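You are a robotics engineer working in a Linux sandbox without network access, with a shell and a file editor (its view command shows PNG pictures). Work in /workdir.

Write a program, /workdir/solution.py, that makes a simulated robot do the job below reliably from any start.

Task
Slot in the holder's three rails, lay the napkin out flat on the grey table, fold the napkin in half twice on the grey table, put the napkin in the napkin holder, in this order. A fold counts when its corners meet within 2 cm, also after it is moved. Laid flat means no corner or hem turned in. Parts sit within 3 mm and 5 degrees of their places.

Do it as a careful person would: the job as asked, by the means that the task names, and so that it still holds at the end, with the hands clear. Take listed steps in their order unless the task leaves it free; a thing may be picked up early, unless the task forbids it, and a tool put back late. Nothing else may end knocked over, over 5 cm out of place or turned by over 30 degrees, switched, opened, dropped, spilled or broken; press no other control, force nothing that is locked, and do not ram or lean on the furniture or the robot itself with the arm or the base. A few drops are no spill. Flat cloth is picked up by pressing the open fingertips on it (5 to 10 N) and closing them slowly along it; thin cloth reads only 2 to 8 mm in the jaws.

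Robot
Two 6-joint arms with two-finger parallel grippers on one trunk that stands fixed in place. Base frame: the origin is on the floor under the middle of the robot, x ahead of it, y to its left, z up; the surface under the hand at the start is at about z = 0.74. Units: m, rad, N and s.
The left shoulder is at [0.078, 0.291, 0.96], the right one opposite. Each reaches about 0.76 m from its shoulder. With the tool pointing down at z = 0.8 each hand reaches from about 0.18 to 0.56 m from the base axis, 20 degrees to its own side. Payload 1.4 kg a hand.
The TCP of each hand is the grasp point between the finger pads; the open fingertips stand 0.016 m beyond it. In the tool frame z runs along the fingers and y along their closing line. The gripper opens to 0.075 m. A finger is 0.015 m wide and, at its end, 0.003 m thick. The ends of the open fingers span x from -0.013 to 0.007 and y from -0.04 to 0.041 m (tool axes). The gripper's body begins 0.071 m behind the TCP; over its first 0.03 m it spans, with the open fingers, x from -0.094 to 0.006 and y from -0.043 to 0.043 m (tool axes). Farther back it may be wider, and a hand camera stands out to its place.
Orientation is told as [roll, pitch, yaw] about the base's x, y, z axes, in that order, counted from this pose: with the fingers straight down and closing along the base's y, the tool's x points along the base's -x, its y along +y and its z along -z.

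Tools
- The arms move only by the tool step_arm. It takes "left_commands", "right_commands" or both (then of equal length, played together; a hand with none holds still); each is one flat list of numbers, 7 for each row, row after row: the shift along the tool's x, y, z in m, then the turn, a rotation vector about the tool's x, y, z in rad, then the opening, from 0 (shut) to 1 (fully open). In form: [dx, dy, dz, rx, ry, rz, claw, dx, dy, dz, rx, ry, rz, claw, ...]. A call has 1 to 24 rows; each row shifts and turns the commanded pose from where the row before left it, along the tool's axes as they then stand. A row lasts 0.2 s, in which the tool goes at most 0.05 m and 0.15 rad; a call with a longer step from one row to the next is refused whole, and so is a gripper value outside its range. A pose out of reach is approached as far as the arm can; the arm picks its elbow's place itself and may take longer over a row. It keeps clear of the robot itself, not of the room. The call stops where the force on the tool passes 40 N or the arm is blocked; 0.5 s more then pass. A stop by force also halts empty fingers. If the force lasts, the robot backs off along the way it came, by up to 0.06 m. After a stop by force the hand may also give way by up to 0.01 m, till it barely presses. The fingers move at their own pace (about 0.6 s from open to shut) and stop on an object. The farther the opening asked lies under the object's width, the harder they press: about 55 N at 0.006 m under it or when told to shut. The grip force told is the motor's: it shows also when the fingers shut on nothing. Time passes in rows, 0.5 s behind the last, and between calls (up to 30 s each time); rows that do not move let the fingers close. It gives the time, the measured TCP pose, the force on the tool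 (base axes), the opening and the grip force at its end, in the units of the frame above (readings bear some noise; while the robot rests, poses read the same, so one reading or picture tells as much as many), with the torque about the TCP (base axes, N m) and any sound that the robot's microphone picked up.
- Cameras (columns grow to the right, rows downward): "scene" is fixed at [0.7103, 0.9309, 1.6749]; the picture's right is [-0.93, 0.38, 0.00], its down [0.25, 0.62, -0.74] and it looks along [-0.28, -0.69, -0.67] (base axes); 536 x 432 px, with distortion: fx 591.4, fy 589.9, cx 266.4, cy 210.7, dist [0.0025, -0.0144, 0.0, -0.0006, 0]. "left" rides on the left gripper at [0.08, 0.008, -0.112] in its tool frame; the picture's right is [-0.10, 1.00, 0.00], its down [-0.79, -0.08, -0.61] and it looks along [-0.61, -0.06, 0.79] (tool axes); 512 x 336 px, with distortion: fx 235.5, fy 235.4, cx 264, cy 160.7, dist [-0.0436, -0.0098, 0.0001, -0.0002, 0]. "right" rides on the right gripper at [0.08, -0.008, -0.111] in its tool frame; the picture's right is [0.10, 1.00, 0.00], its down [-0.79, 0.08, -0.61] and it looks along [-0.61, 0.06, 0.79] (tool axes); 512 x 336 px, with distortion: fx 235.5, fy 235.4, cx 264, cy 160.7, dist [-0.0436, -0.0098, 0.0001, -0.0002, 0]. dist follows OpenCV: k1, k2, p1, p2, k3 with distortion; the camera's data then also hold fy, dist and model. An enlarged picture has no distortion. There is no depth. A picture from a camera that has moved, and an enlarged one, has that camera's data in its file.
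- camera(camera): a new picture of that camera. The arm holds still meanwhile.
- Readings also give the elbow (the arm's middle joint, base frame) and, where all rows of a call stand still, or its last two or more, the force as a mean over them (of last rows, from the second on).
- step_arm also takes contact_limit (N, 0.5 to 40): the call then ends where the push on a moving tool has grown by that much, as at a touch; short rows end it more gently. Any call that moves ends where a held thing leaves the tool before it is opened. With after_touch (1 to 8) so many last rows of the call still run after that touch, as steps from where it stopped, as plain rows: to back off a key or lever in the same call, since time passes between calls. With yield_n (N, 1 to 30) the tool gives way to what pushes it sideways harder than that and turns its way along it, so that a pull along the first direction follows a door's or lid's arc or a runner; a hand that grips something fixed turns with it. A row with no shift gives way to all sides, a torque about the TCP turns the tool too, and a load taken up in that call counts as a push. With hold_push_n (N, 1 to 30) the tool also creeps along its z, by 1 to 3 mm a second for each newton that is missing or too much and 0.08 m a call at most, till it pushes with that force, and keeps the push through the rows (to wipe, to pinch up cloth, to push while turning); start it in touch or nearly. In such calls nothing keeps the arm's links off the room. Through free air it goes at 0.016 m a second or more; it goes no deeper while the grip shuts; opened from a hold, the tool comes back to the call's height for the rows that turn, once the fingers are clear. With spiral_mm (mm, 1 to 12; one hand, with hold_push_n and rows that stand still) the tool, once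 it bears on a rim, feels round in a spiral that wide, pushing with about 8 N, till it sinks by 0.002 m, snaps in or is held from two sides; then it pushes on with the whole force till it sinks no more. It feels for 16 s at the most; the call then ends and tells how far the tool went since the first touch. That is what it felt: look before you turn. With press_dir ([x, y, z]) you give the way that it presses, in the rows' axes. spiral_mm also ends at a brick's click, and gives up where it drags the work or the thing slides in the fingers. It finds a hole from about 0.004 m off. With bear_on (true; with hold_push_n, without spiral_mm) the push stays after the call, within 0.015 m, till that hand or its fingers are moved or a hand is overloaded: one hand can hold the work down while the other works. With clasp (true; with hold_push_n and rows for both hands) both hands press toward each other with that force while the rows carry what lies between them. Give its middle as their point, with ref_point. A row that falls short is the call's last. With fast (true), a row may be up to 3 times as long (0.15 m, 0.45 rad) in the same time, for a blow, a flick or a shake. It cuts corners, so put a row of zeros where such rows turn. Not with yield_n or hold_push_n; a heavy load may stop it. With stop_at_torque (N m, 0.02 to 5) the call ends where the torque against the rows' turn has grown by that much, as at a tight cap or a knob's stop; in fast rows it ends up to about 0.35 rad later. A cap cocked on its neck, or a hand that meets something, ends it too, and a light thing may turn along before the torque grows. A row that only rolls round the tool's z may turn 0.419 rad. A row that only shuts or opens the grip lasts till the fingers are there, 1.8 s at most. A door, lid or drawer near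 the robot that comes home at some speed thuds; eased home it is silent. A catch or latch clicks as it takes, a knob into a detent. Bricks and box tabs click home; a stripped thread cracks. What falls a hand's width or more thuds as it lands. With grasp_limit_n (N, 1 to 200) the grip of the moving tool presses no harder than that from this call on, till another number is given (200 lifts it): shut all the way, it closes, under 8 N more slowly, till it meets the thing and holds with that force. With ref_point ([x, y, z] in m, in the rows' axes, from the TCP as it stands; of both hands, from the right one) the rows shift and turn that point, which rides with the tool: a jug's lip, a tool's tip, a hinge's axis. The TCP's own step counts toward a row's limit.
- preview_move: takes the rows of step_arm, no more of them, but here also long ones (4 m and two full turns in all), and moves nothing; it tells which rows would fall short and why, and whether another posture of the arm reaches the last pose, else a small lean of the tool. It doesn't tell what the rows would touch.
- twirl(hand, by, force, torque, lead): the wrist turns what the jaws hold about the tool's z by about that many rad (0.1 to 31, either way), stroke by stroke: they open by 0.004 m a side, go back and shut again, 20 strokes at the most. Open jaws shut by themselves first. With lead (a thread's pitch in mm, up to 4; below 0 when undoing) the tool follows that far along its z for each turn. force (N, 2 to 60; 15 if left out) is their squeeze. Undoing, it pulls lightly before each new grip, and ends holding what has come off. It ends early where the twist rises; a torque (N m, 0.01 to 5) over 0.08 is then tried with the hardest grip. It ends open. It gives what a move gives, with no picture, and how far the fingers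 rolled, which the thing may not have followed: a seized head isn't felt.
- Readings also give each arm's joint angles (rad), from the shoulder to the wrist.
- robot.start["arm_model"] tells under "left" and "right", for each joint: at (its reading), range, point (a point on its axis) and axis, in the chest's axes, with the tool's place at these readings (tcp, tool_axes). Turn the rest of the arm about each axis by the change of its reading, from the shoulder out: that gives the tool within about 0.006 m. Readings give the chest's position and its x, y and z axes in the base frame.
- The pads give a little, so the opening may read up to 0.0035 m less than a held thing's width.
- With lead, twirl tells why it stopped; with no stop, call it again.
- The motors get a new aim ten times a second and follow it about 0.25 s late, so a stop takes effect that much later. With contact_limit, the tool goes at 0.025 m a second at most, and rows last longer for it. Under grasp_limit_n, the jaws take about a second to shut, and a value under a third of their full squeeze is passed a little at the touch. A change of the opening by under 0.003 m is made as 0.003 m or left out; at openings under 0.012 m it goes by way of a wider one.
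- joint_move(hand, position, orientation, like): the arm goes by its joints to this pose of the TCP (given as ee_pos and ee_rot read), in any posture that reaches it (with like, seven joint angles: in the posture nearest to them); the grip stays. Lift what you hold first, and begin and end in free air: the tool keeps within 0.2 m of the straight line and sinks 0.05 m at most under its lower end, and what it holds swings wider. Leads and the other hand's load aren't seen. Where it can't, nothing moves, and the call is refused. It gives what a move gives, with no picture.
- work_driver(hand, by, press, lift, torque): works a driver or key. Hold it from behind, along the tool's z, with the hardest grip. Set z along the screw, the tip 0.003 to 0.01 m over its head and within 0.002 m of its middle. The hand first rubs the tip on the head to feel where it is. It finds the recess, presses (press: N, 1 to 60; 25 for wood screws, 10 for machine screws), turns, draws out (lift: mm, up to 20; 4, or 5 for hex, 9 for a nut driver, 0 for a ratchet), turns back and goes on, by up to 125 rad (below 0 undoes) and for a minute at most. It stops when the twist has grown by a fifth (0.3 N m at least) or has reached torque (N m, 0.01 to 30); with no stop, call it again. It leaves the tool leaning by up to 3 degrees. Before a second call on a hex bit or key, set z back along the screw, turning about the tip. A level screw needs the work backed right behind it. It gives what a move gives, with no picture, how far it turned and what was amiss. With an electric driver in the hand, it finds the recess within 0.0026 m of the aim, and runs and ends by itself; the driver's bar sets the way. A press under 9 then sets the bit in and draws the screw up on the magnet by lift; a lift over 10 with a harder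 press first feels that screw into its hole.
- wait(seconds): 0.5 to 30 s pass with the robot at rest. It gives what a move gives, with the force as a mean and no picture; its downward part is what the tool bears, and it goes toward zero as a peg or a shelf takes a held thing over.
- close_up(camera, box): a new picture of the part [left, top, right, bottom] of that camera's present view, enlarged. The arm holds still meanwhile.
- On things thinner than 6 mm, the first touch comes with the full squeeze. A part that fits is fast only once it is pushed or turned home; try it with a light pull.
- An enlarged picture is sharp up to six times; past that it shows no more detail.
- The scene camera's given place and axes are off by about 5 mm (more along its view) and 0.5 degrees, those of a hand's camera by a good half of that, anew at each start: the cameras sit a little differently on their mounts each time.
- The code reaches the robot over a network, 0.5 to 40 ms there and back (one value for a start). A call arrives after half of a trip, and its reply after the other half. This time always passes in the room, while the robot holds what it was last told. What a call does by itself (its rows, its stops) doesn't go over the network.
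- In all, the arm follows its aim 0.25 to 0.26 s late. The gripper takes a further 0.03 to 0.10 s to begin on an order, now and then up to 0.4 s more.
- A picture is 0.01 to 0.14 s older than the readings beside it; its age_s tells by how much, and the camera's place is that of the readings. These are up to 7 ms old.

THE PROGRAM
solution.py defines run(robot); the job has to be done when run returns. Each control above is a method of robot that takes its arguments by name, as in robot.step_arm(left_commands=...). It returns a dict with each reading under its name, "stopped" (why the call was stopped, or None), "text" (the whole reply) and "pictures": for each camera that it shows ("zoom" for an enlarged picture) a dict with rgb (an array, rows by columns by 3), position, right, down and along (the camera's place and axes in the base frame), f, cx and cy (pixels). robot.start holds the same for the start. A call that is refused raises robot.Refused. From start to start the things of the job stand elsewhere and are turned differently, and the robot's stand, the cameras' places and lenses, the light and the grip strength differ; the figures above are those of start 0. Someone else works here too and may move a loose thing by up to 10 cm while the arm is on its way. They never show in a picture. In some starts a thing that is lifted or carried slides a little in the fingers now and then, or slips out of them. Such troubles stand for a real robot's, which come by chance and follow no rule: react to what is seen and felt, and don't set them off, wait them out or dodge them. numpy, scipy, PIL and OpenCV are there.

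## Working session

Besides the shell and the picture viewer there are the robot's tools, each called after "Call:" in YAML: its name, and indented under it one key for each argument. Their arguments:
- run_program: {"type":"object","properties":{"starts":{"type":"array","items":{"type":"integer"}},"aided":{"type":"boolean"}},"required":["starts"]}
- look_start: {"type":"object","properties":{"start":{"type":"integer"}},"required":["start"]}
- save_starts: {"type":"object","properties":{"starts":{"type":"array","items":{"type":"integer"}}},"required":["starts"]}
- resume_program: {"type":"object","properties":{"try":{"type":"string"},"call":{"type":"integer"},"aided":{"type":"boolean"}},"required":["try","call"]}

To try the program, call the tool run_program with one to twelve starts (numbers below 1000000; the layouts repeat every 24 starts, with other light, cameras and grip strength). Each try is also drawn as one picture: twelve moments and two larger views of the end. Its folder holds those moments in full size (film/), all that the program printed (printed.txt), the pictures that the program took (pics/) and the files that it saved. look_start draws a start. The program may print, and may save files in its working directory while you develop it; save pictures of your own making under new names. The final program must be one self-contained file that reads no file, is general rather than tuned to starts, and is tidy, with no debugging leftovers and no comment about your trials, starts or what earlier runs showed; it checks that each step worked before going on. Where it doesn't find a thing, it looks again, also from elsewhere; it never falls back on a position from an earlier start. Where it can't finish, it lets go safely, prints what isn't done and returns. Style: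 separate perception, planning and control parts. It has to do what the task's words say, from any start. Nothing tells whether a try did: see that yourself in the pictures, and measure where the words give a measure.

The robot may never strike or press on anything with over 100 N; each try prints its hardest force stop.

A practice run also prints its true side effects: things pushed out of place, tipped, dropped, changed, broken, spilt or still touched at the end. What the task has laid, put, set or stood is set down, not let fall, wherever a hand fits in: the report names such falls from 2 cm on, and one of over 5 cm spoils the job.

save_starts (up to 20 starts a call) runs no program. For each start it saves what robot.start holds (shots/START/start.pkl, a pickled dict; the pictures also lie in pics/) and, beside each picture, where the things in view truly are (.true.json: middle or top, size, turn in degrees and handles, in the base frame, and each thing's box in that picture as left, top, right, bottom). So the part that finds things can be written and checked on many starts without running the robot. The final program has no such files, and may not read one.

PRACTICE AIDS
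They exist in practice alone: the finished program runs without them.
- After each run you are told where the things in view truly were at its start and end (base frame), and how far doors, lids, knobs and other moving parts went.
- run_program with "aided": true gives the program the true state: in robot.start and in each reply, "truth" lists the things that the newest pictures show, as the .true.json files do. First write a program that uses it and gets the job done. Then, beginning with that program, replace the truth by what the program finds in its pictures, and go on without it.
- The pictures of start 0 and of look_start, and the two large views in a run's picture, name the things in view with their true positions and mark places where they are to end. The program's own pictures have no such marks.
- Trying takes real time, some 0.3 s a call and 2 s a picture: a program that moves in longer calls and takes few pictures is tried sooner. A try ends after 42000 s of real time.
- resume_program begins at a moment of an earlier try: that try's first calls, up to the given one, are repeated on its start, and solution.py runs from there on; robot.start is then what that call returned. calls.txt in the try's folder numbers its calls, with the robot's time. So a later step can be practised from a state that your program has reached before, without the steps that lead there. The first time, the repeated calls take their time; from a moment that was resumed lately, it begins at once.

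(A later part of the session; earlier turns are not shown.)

View /workdir/view/a.png

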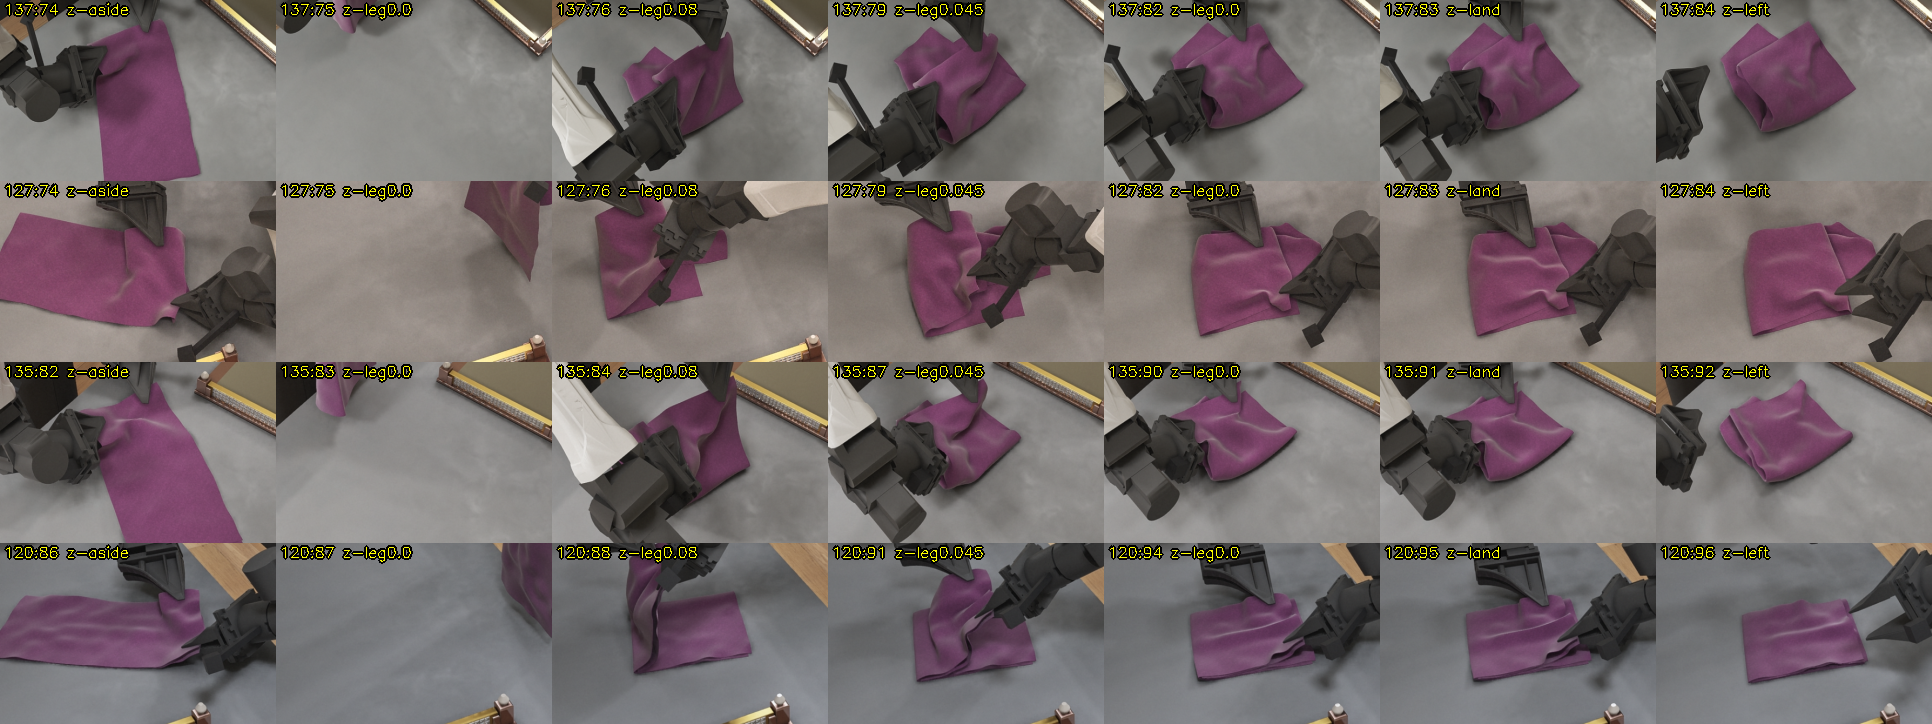

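```bash
cd /workdir && wc -l parts/* && ls runs | tail -20
```

```text
    18 parts/base0.py
    93 parts/dev.py
    35 parts/p00_head.py
    70 parts/p05_dev.py
    95 parts/p10_geometry.py
   185 parts/p20_view.py
   103 parts/p22_holder.py
    93 parts/p24_calibration.py
   116 parts/p26_rails.py
   115 parts/p30_napkin.py
    66 parts/p32_sheet.py
    28 parts/p34_hems.py
   108 parts/p40_kin.py
   132 parts/p42_poses.py
   204 parts/p44_grips.py
   110 parts/p45_folds.py
    97 parts/p46_slots.py
   246 parts/p60_control.py
   162 parts/p70_job.py
   155 parts/p72_cloth.py
   185 parts/p74_spread.py
   233 parts/p76_rails.py
   285 parts/p78_fold.py
    47 parts/p90_run.py
  2981 total
102_start114
102_start118
102_start122
102_start123
103_start102
103_start103
103_start106
103_start111
103_start118
103_start122
104_start120
104_start126
104_start127
104_start130
104_start133
104_start135
104_start136
104_start137
104_start140
104_start143
```

```bash
cd /workdir && cat parts/p78* parts/p45*
```

```text
class Folder:
    """Folds the napkin in half twice, and puts it in the holder. Each step gives the sheet that it leaves, or None."""

    RIDGE_OPENING, INSET = 0.045, 0.018

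    def __init__(self, bench):
        self.bench, self.rig, self.hands = bench, bench.rig, ClothHands(bench)
        self.crease, self.holds = None, {}

    def look_over(self, arm, sheet, yaw, z):
        """The sheet, which stands so high, as this arm's camera sees it from above. None if it is not there."""
        pose = view_pose(arm, sheet.frame.p - (sheet.half[1] - 0.08) * direction(yaw), yaw, 0.3, 0.25)
        if pose is None:
            return sheet
        self.bench.travel({arm: pose}, JAW_TRAVEL)
        DEV['tag'] = 'over'  #DEV
        points = sheet.outline_in(Sight(self.rig.look(arm.name), z))
        seen = sheet.fitted(points) if len(points) > 150 else None
        if seen: log('  over', arm.name, len(points), ((sheet.frame.inverse() @ seen.frame).p * 1000).round(1), round(seen.frame.yaw - sheet.frame.yaw, 3), (seen.half * 2000).round())  #DEV
        return seen if seen is not None and norm(seen.frame.p - sheet.frame.p) < 0.04 else None

    def find_corner(self, arm, sheet, corner, hover, z=TABLE_Z + 0.001):
        """The frame of one of the sheet's corners, as the camera sees it from close by. None if it is not there."""
        self.bench.travel({arm: hover}, JAW_TRAVEL)
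        DEV['tag'] = 'corner'  #DEV
        points = sheet.outline_in(Sight(self.rig.look(arm.name), z))
        points = points[np.linalg.norm(points - sheet.at(*corner), axis=1) < 0.1]
        seen = sheet.fitted(points, 1e-4) if len(points) > 70 else None
        if seen: log('  corner', arm.name, corner, len(points), ((seen.at(*corner) - sheet.at(*corner)) @ sheet.frame.R * 1000).round(1), round(seen.frame.yaw - sheet.frame.yaw, 3))  #DEV
        if seen is None or np.linalg.norm((points - seen.at(*corner))[:, :2], axis=1).min() > 0.015:
            return None
        return Pose(seen.at(*corner), seen.frame.R)

    def bring_to(self, sheet, place, slack, turn):
        """Slides the sheet to a place, if it lies farther from it than slack or is turned by more than turn."""
        for _ in range(4):
            if sheet is None or norm(sheet.frame.p - place.p) < slack and abs(wrap(sheet.frame.yaw - place.yaw)) < turn:
                return sheet
            step = flat_pose(place.p, sheet.frame.yaw + np.clip(wrap(place.yaw - sheet.frame.yaw), -1.2, 1.2))
            spots = [sheet.frame.p] + sorted((sheet.at(u, v) for u in (-0.4, 0.4) for v in (-0.4, 0.4)), key=lambda spot: norm(spot - place.p))
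            if not self.hands.slide(spots, step @ sheet.frame.inverse()):
                return None
            sheet = self.bench.check_sheet(step, sheet.half)
        return None

    def find_middle(self, arm, sheet, pose):
        """Where the middle line ends on this arm's side: it looks at both corners, with the hand standing as in pose.

        The sheet's x runs across the middle line. Gives None if it sees neither corner."""
        side = np.sign((sheet.frame.inverse() @ pose.p)[1])
        seen = self.look_over(arm, sheet, tool_yaw(pose), TABLE_Z + 0.002)
        if seen is None:
            return None
        for run in (0.13, 0.1, 0.07, 0.04, 0.0):
            raised = carry_pose(pose @ FINGERTIP + (0.1 - 0.3 * run) * UP, tool_yaw(pose), np.clip(pose.R[:, 2] @ direction(tool_yaw(pose)), -0.3, 0.3))
            hovers = {end: arm.chain.solve(raised.shifted(end * run * sheet.frame.R[:, 0]))[0] for end in (-1, 1)}
            if all(arm.chain.off_stand(q) > 0.035 for q in hovers.values()):
                break
        corners = {end: self.find_corner(arm, seen, (end, side), arm.chain.forward(q)) for end, q in hovers.items()}
        found = [corner.p - end * HALF_SIDE * seen.frame.R[:, 0] for end, corner in corners.items() if corner is not None]
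        return np.mean(found, axis=0) if found else None

    def lay(self, crease):
        """Lifts the pinched line and draws it down to its place. The right hand lets go of it. Tells whether the left one keeps it."""
        rig, right = self.rig, self.rig.right
        paths = [crease.path(arm) for arm in self.bench.arms]
        for speed, *parts in zip((0.02, 0.015), *paths):
            rig.move(*[dict(zip(self.bench.arms, map(Way, poses))) for poses in zip(*parts)], speed=speed)
            if len(self.hands.holding()) < 2:
                return False
        rig.settle(self.bench.arms, 0.003)
        zoom(rig, 'z-laid', crease.end @ [0.08, 0, 0]); log('  widths', [a.width for a in self.bench.arms])  #DEV
        rig.move({right: Way(opening=0.018)}, *[{right: Way(crease.station(right, *where))} for where in
                                                ((-0.007, 0.012), (-0.025, 0.02, 0.2), (-0.02, 0.08, 0.1))], speed=0.012)
        return bool(self.hands.holding())

    def hover_over_hems(self, poses):
        """Hovers over these pinches. Gives for each arm how far the hems lie from it along the jaws, or None."""
        self.bench.travel({arm: hovering(pose) for arm, pose in poses.items()}, self.RIDGE_OPENING)
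        DEV['tag'] = 'hems'  #DEV
        return {arm: hems_beside(Sight(self.rig.look(arm.name)), flat_pose(pose @ FINGERTIP - 0.02 * arm.side * LEFT, heading(pose.R[:, 1])))
                for arm, pose in poses.items()}

    def pinch_ridge(self, poses):
        """Pinches up the middle line at these poses. Tells whether both hands hold it.

        A pinch that fails may drag the cloth along, so the next one follows the hems."""
        flat, aims = self.hover_over_hems(poses), poses
        for tilt in (0.0, 0.0, 0.015, -0.015):
            empty = self.hands.pinch({arm: tilted(pose, tilt) for arm, pose in aims.items()}, self.RIDGE_OPENING, within=0.0025)
            if not empty:
                return True
            aims = {}
            for arm, ends in self.hover_over_hems({arm: poses[arm] for arm in empty}).items():
                drawn = np.zeros(2) if ends is None or flat[arm] is None else ends - flat[arm]
                most = min(np.abs(drawn).max(), 0.025)
                log('  drawn', arm.name, (drawn * 1000).round()); napkin_truth('hems')  #DEV
                aims[arm] = poses[arm].shifted(np.clip(drawn.sum(), -most, most) * poses[arm].R[:, 1])
        for arm in self.hands.holding():
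            self.hands.unpinch([arm], self.RIDGE_OPENING)
        return False

    def halve(self, sheet):
        """Pinches up the middle line, lifts that, and lays both halves down behind it."""
        bench, rig = self.bench, self.rig
        place, poses = half_place(bench.holder), {}
        for arm in bench.arms:
            inset = -self.INSET * arm.side * sheet.frame.R[:, 1]
            outside = pinch_pose(arm, sheet.at(0, arm.side) + inset, heading(inset), 0.0, bench.holder)[0]
            bench.rest([rig.other(arm)])
            middle = None if outside is None else self.find_middle(arm, sheet, outside)
            if middle is None:
                return None
            poses[arm] = pinch_pose(arm, middle + inset, sheet.frame.yaw - np.pi / 2, 0.0, bench.holder, 0.25 - 0.05 * arm.side)[0]
        log('FOLD', {a.name: p and (p @ FINGERTIP).round(3).tolist() + [round(tool_yaw(p), 2), round(float(np.arccos(-p.R[2, 2])), 2)] for a, p in poses.items()})  #DEV
        if None in poses.values() or not self.pinch_ridge(poses):
            return None
        zoom(rig, 'z-pinched', sheet.frame.p)  #DEV
        self.crease = CreasePoses(*bench.arms, place)
        return Sheet(place, HALVED) if self.lay(self.crease) else None

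    def measure_hold(self, arm, frame, tip, height):
        """Notes where a fingertip holds the cloth. It stands at tip in the frame of its corner, which hangs at about this height."""
        corner = outer_corner(self.rig.look(arm.name), frame, arm.side, height, 0.06)
        x, y, _ = tip - (-0.012 * AHEAD if corner is None else corner)
        inset = np.clip(-y, 0.028, 0.045) if arm.side > 0 else 0.032
        self.holds[arm] = np.array([np.clip(np.hypot(x, height - 0.012), 0.015, 0.06), -arm.side * inset, 0.0])
        log('  depth', arm.name, corner, self.holds[arm])  #DEV

    def hand_over(self, sheet, crease):
        """The left hand lays its end of the crease on a finger of the right one, which runs up to that end and takes it.

        Gives the frame of the sheet's near open corner as each arm has it, or None."""
        rig, (left, right) = self.rig, self.bench.arms
        own = frame = Pose(sheet.at(-1, 1), sheet.frame.R)

        def under(x, back=0.0, z=0.008, opening=0.04):
            return own @ scoop_pose([x, HemPoses.HOLD[1] - back, z], np.pi / 2 + 0.05 + 3 * x, 0.0, opening)

        rig.go(left, crease.station(left, 0.002, 0.035, -0.4), speed=0.012, settle=0.004)
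        self.bench.travel({right: under(0.085, 0.06, 0.05)}, 0.04)
        DEV['tag'] = 'before'; rig.look('right'); hem_shot(rig, {left: own}, 'before')  #DEV
        rig.go(right, under(0.08, 0.04), speed=0.02, settle=0.003)
        rig.go(right, under(0.08), speed=0.012, free=False)
        rig.move({left: Way(crease.station(left, 0.0, 0.028, -0.3))}, {left: Way(opening=0.018)},
                 *[{left: Way(crease.station(left, *where, -0.4).shifted(-out * frame.R[:, 0]))} for out, *where in
                   ((0.0, -0.004, 0.028), (0.0, -0.018, 0.034), (0.03, -0.015, 0.08), (0.03, 0.06, 0.09))], speed=0.012, free=False)
        rig.go(right, under(HemPoses.HOLD[0]), speed=0.012, free=False, settle=0.004)
        DEV['tag'] = 'trace'  #DEV
        self.measure_hold(right, own @ Pose([0.0, -HALF_SIDE, 0.0]), HemPoses.HOLD + HALF_SIDE * LEFT, 0.018)
        rig.move({right: Way(under(HemPoses.HOLD[0], opening=0.0), 0.0)}, {right: Way()}, speed=0.009, free=False)
        corner = self.find_corner(left, sheet, (-1, 1), frame @ carry_pose([0.02, -0.03, 0.08], -0.9), TABLE_Z + 0.002)
        return {left: Pose(corner.p, frame.R), right: own} if corner is not None and self.hands.holding() else None

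    def take_hem(self, frames):
        """Lifts the end of the crease, and takes the hanging hem's corner with the left hand. Tells whether both hands hold."""
        rig, (left, right), grip = self.rig, self.bench.arms, HemPoses.GRIP
        own = frames[right]

        def tracing(frame, tip, part, opening=JAW_TRAVEL):
            return {left: Way(frame @ HemPoses.tracing(tip, part, opening), opening)}

        def lifting(*where):
            return {right: Way(own @ HemPoses.lifting(*where))}

        waiting = tracing(own, [-0.03, -0.02, 0.09], 0.0)
        for _ in range(2):
            rig.move(waiting, lifting(0.05, 0.005, 0.5), lifting(0.09, 0.03, 1.0), tracing(own, [-0.05, -0.05, 0.07], 0.0),
                     tracing(own, [-0.056, -0.09, 0.04], 0.0), speed=0.02, settle=0.004)
            hem_shot(rig, frames, 'ready')  #DEV
            hem = cloth_across(rig.look("left"), own @ [-0.028, -0.07, 0.04], own.R[:, 1])
            log('  hem across', hem)  #DEV
            if hem is None or not self.hands.holding():
                break
            y = np.clip(hem[0] - 0.088, -0.12, -0.095)
            rig.move(tracing(own, [-0.052, y, 0.039], 0.0), tracing(own, [-0.008, y, 0.033], 0.0), tracing(own, [0.028, -0.092, 0.024], 0.0),
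                     tracing(own, [0.03, -0.085, 0.017], 0.35) | lifting(0.07, 0.004, 1.0),
                     tracing(frames[left], grip, 1.0) | lifting(0.025, 0.004, 0.3), speed=0.012, free=False)
            if rig.reply["stopped"]:
                rig.go(left, backed_off(left.goal, 0.07), speed=0.015, free=False)
                continue
            hem_shot(rig, frames, 'at')  #DEV
            self.measure_hold(left, frames[left], grip, 0.026)
            rig.move(tracing(frames[left], grip + 0.003 * UP, 1.0, 0.0), {left: Way()}, speed=0.009, free=False)
            hem_shot(rig, frames, 'aside')  #DEV
            if len(self.hands.holding()) == 2:
                return True
            rig.move(*[tracing(frames[left], grip + away, 1.0, 0.02) for away in (0.0, [-0.05, 0.05, 0.02])], speed=0.015, free=False)
        rig.move(waiting, lifting(0.05, -0.01, 0.5), lifting(0.015, -0.015, 0.0), speed=0.018, free=False)
        return False

    def turn_hem(self, frames):
        """Lifts the sheet by the held hem, lays its free half down, and brings the held half back over that.

        Each hand aims at the corner that it sees under its own. Gives the quarter's place, or None if a hand lost the hem."""
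        rig, arms = self.rig, self.bench.arms
        turn = HemTurn(frames[rig.right], self.holds)
        for speed, stations, reach in HemTurn.PATH:
            rig.move(*[{arm: Way(turn.pose(arm, *station)) for arm in arms} for station in stations], speed=speed, free=False)
            hem_shot(rig, turn.corners, f'leg{reach}')  #DEV
            if len(self.hands.holding()) < 2:
                return None
            if reach:
                turn.aim({arm: outer_corner(rig.look(arm.name), turn.corners[arm], arm.side, 0.002, reach) for arm in arms})
        rig.settle(arms, 0.003)
        hem_shot(rig, turn.corners, 'land')  #DEV
        rig.move({arm: Way(turn.leaving(arm, 0.0, JAW_TRAVEL), JAW_TRAVEL) for arm in arms}, speed=0.009, free=False)
        rig.move({arm: Way(turn.leaving(arm, 0.06, 0.04), 0.04) for arm in arms}, speed=0.012, free=False)
        self.hands.withdraw(arms)
        hem_shot(rig, turn.corners, 'left')  #DEV
        return turn.place

    def quarter(self, sheet):
        """Brings the near end of the halved napkin onto the far one. The quarter's x points from its last crease to its hems."""
        frames = self.hand_over(sheet, self.crease)
        place = self.turn_hem(frames) if frames and self.take_hem(frames) else None
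        if place: self.bench.rest([self.rig.right]); stack_shot(self.bench, place @ [.072, -.072, .005], -1.1, 'table')  #DEV
        return place and self.bench.check_sheet(place, QUARTERED)

    def scoop(self, crease):
        """Takes a crease, whose x points into the cloth, by its faces with the left hand. Tells whether that holds it.

        One finger rests on the table like a dustpan, and the right hand slides the napkin up it."""
        rig, (left, right), inward, opening = self.rig, self.bench.arms, crease.R[:, 0], 0.04
        stroke, press = 0.045 * inward, -6.0 * UP

        def pan(x, z, opening=opening):
            return crease @ scoop_pose([x, 0.0, z], 0.0, np.pi, opening)

        end = pinch_pose(right, crease @ [0.04, 0.0, 0.0], crease.yaw + np.pi, 1.1, self.bench.holder, 0.4)[0]
        if end is None:
            return False
        begin = end.shifted(stroke)
        self.bench.travel({left: pan(-0.025, 0.07), right: hovering(begin)}, opening)
        rig.move({left: Way(pan(-0.011, 0.012)), right: Way(begin.shifted(0.015 * UP), 0.06)}, speed=0.025, settle=0.003)
        self.hands.rock(self.hands.touch_down({right: begin}))
        rig.go(left, pan(-0.011, -0.004), push=-4.0 * UP, speed=0.006, free=False)
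        rig.go(right, right.goal.shifted(-stroke - 0.01 * inward), push=press, speed=0.008, free=False)
        DEV['tag'] = 'under'; rig.look("left"); napkin_truth('under')  #DEV
        rig.move({left: Way(pan(-0.011, 0.006)), right: Way(right.pose, push=press)}, {left: Way(pan(-0.011, 0.008, 0.0), 0.0)}, {left: Way()},
                 speed=0.009, free=False)
        log('  scooped', left.width)  #DEV
        self.hands.withdraw([right] if self.hands.holding() else [left, right])
        return bool(self.hands.holding())

    def tow_in(self, arm):
        """Draws the held crease over the right rail, and lays it down before the left one."""
        inside = self.bench.holder @ flat_pose([0.0, 0.0, BASE_TOP], -np.pi / 2)

        def station(x, z, lean, opening=0.0):
            return {arm: Way(inside @ scoop_pose([x, -0.009, z], 0.0, np.pi, opening, lean), opening)}

        self.rig.move(station(0.2, 0.066, 0.85), speed=0.015); zoom(self.rig, 'z-tow', inside @ [.25, 0, 0])  #DEV
        self.rig.move(station(0.2, 0.066, 0.85), station(0.11, 0.066, 0.7), station(0.05, 0.06, 0.6), station(-0.04, 0.028, 0.6),
                      station(-0.052, 0.014, 0.55), speed=0.015, settle=0.003)
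        zoom(self.rig, 'z-laid', inside.p)  #DEV
        self.rig.move(station(-0.068, 0.014, 0.3, 0.03), station(-0.085, 0.028, 0.1, 0.04), station(-0.085, 0.08, 0.1, 0.04), speed=0.012, free=False)

    def check_inside(self, arm):
        """The quarter as this arm's camera shows it, if it lies neatly between the rails; else None."""
        stack_shot(self.bench, self.bench.holder @ [-.072, -.072, .013], 0.3, 'holder')  #DEV
        view, holder = self.bench.look_at_holder(arm)
        inside = holder @ Pose(BASE_TOP * UP)
        DEV['tag'] = 'z-inside'  #DEV
        sheet = self.bench.sheet_in(self.rig.zoom(inside.p, BASE_HALF + 0.03, arm.name, view), inside, QUARTERED)
        zoom(self.rig, 'z-inside', inside.p, .15)  #DEV
        return sheet if sheet is not None and np.abs(inside.inverse() @ sheet.frame.p)[:2].max() < 0.03 else None

    def put_in_holder(self, sheet):
        """Turns the quarter's last crease to the holder, scoops it up and draws it in."""
        bench, arm = self.bench, self.rig.left
        for _ in range(4):
            bench.look_at_holder(arm)
            beside = flat_pose(bench.holder @ [-0.015, -0.35, 0.0], bench.holder.yaw - 1.5)
            sheet = self.bring_to(sheet, beside, 0.03, 0.15)
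            if sheet is None:
                return None
            seen = self.look_over(arm, sheet, -0.7, TABLE_Z + 0.008)
            if seen is not None and self.scoop(flat_pose(seen.at(-1, 0), seen.frame.yaw)):
                self.tow_in(arm)
                return self.check_inside(arm)
            sheet = bench.check_sheet(sheet.frame, QUARTERED)
        return None


# =============================================================================
# Planning: the folds
# =============================================================================

HALF_SIDE = NAPKIN_SIDE / 2
AHEAD, LEFT = direction(0.0), direction(np.pi / 2)


def half_place(holder):
    """Where the halved napkin is to lie for both hands to reach its near end: x runs along it, y from its crease to its hems."""
    corner = [0.39, min(holder.p[1] - np.interp(holder.p[0], (0.45, 0.49), (0.205, 0.17)), 0.02), TABLE_Z]
    return flat_pose(corner, -0.55) @ Pose([HALF_SIDE, -HALF_SIDE / 2, 0.0])


class CreasePoses:
    """The poses of hands that hold the first crease, on its way from the pinched line to its place.

    The frames' x point at the hems. BITE is how far the cloth reaches up between the fingers."""

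    BITE = 0.02

    def __init__(self, left, right, place):
        self.end = place @ flat_pose([0.0, -HALF_SIDE / 2, 0.0], np.pi / 2)
        self.line = flat_pose(at_height((left.tip + right.tip) / 2, TABLE_Z + 0.012), heading(left.tip - right.tip) - np.pi / 2)
        self.holds = {arm: self.line.inverse() @ tip_pose(at_height(arm.tip, (arm.goal @ FINGERTIP)[2]), arm.pose.R) for arm in (left, right)}

    def station(self, arm, back, height, tilt=0.5):
        """The hand so far before the end and so high, its fingers pointing at the hems by as near to tilt as they can."""
        poses = [self.end @ Pose([self.BITE + back, 0.0, height], rot([0.0, -each, 0.0])) @ self.holds[arm]
                 for each in sorted(np.arange(-4, 12) * 0.1, key=lambda other: abs(other - tilt))]
        return next((pose for pose in poses if can_hold(arm, pose)), poses[0])

    def path(self, arm):
        """Up till both halves hang free, and then back and down so that they trail."""
        free = HALF_SIDE - 0.028
        top = self.station(arm, free + 0.12, free + 0.042)
        return ([arching(self.line @ self.holds[arm], top, part, up) for part, up in ((0.0, 0.35), (0.15, 0.7), (0.4, 1.0), (0.7, 1.0), (1.0, 1.0))],
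                [self.station(arm, *where) for where in ((free - 0.03, free - 0.015), (0.012, 0.025), (-0.003, 0.012))])


def scoop_pose(lower_tip, way, roll, opening, lean=1.04):
    """A hand that points this way with one finger over the other, as flat as the table lets it.

    At no roll the camera is on its left, and roll takes it down."""
    axes = tool_axes(way - np.pi / 2 + roll, lean * direction(way))
    return tip_pose(np.asarray(lower_tip) + (opening / 2 + 0.002) * np.sign(axes[2, 1]) * axes[:, 1], axes)


class HemPoses:
    """The hands' poses for the second fold, in the frame of the halved napkin's near open corner.

    The right hand takes the end of the crease and lifts it. The left one straddles the hem where that hangs steeply,
    runs along it to the corner and takes both layers by their faces."""

    HOLD, GRIP = np.array([0.034, 0.028 - HALF_SIDE, 0.0]), np.array([0.016, -0.045, 0.009])

    @classmethod
    def lifting(cls, height, along, room):
        """The right hand with the crease, so high and so far along the hem; room, from 0 to 1, turns it out of the other's way."""
        return scoop_pose(cls.HOLD + [0.0, along, height], np.pi / 2 + 0.15 + 0.25 * room, -0.7 * room, 0.0, 1.04 + 0.16 * room)

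    @staticmethod
    def tracing(tip, part=1.0, opening=JAW_TRAVEL):
        """The left hand, from part 0 with its jaws across the hanging hem to part 1 with one finger over the other."""
        return scoop_pose(tip, -0.15 - 0.35 * part, 0.89 * (1 - part), opening)


class HemTurn:
    """The way of the held hem in the second fold: up, away from the robot while the free half trails, and back over that half.

    corners has, for each hand, the frame of the lower corner that its own is to meet, and holds where its fingertip lies from its own.
    PATH lists legs: a speed, stations of x, height, pitch and the part of the way gone to the corners' frames, and how far
    from their places the corners are then looked for."""

    PATH = ((0.02, ((0.03, 0.1, 0.4, 0.0), (0.0, 0.22, 0.7, 0.4), (-0.11, 0.32, 0.7)), 0.0),
            (0.015, ((0.02, 0.275, 0.7), (0.12, 0.21, 0.6), (0.17, 0.16, 0.5), (0.13, 0.12, 0.4)), 0.08),
            (0.012, ((0.08, 0.065, 0.1),), 0.045),
            (0.012, ((0.03, 0.012, 0.0),), 0.0))
    DEPTH = 0.036

    def __init__(self, frame, holds):
        self.holds = holds
        self.begins = {arm: frame @ Pose(((frame.inverse() @ arm.goal @ FINGERTIP)[1] - hold[1]) * LEFT) for arm, hold in holds.items()}
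        self.corners = {arm: flat_pose(frame.p + [0.01, -0.01, 0.0], -0.3) @ Pose(0.079 * (arm.side - 1) * LEFT) for arm in holds}

    @property
    def place(self):
        one, other = self.corners.values()
        return one.toward(other, 0.5) @ flat_pose([HALF_SIDE / 2, 0.0, 0.0], np.pi)

    def aim(self, seen):
        """Moves the frames to where the corners were seen. One that was not seen goes with the other."""
        log('  lower', {a.name: None if s is None else (s[:2] * 1000).round() for a, s in seen.items()})  #DEV
        found = [shift for shift in seen.values() if shift is not None]
        mean = np.mean(found or [np.zeros(3)], axis=0)
        for arm, shift in seen.items():
            self.corners[arm] @= Pose(mean if shift is None else mean + np.clip(shift - mean, -0.015 * AHEAD, 0.015 * AHEAD))

    def pose(self, arm, x, height, pitch, part=1.0, opening=0.0):
        """A hand that holds the hem from its side; pitch points the cloth down."""
        own, other = self.corners[arm], next(corner for each, corner in self.corners.items() if each is not arm)
        depth, y, _ = self.holds[arm]
        tip = [x + (own.inverse() @ other.p)[0] * abs(y) / HALF_SIDE, y, height] + (depth - self.DEPTH) * rot(2 * pitch * LEFT) @ AHEAD
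        hand = scoop_pose(tip, -0.5 if arm.side > 0 else np.pi / 2 + 0.15, 0.0, opening)
        return self.begins[arm].toward(own, part) @ hand.turned(pitch * LEFT, tip)

    def leaving(self, arm, aside, opening):
        return self.pose(arm, 0.03 - aside / 8, 0.011, 0.0, 1.0, opening).shifted(aside * arm.side * self.corners[arm].R[:, 1])
```

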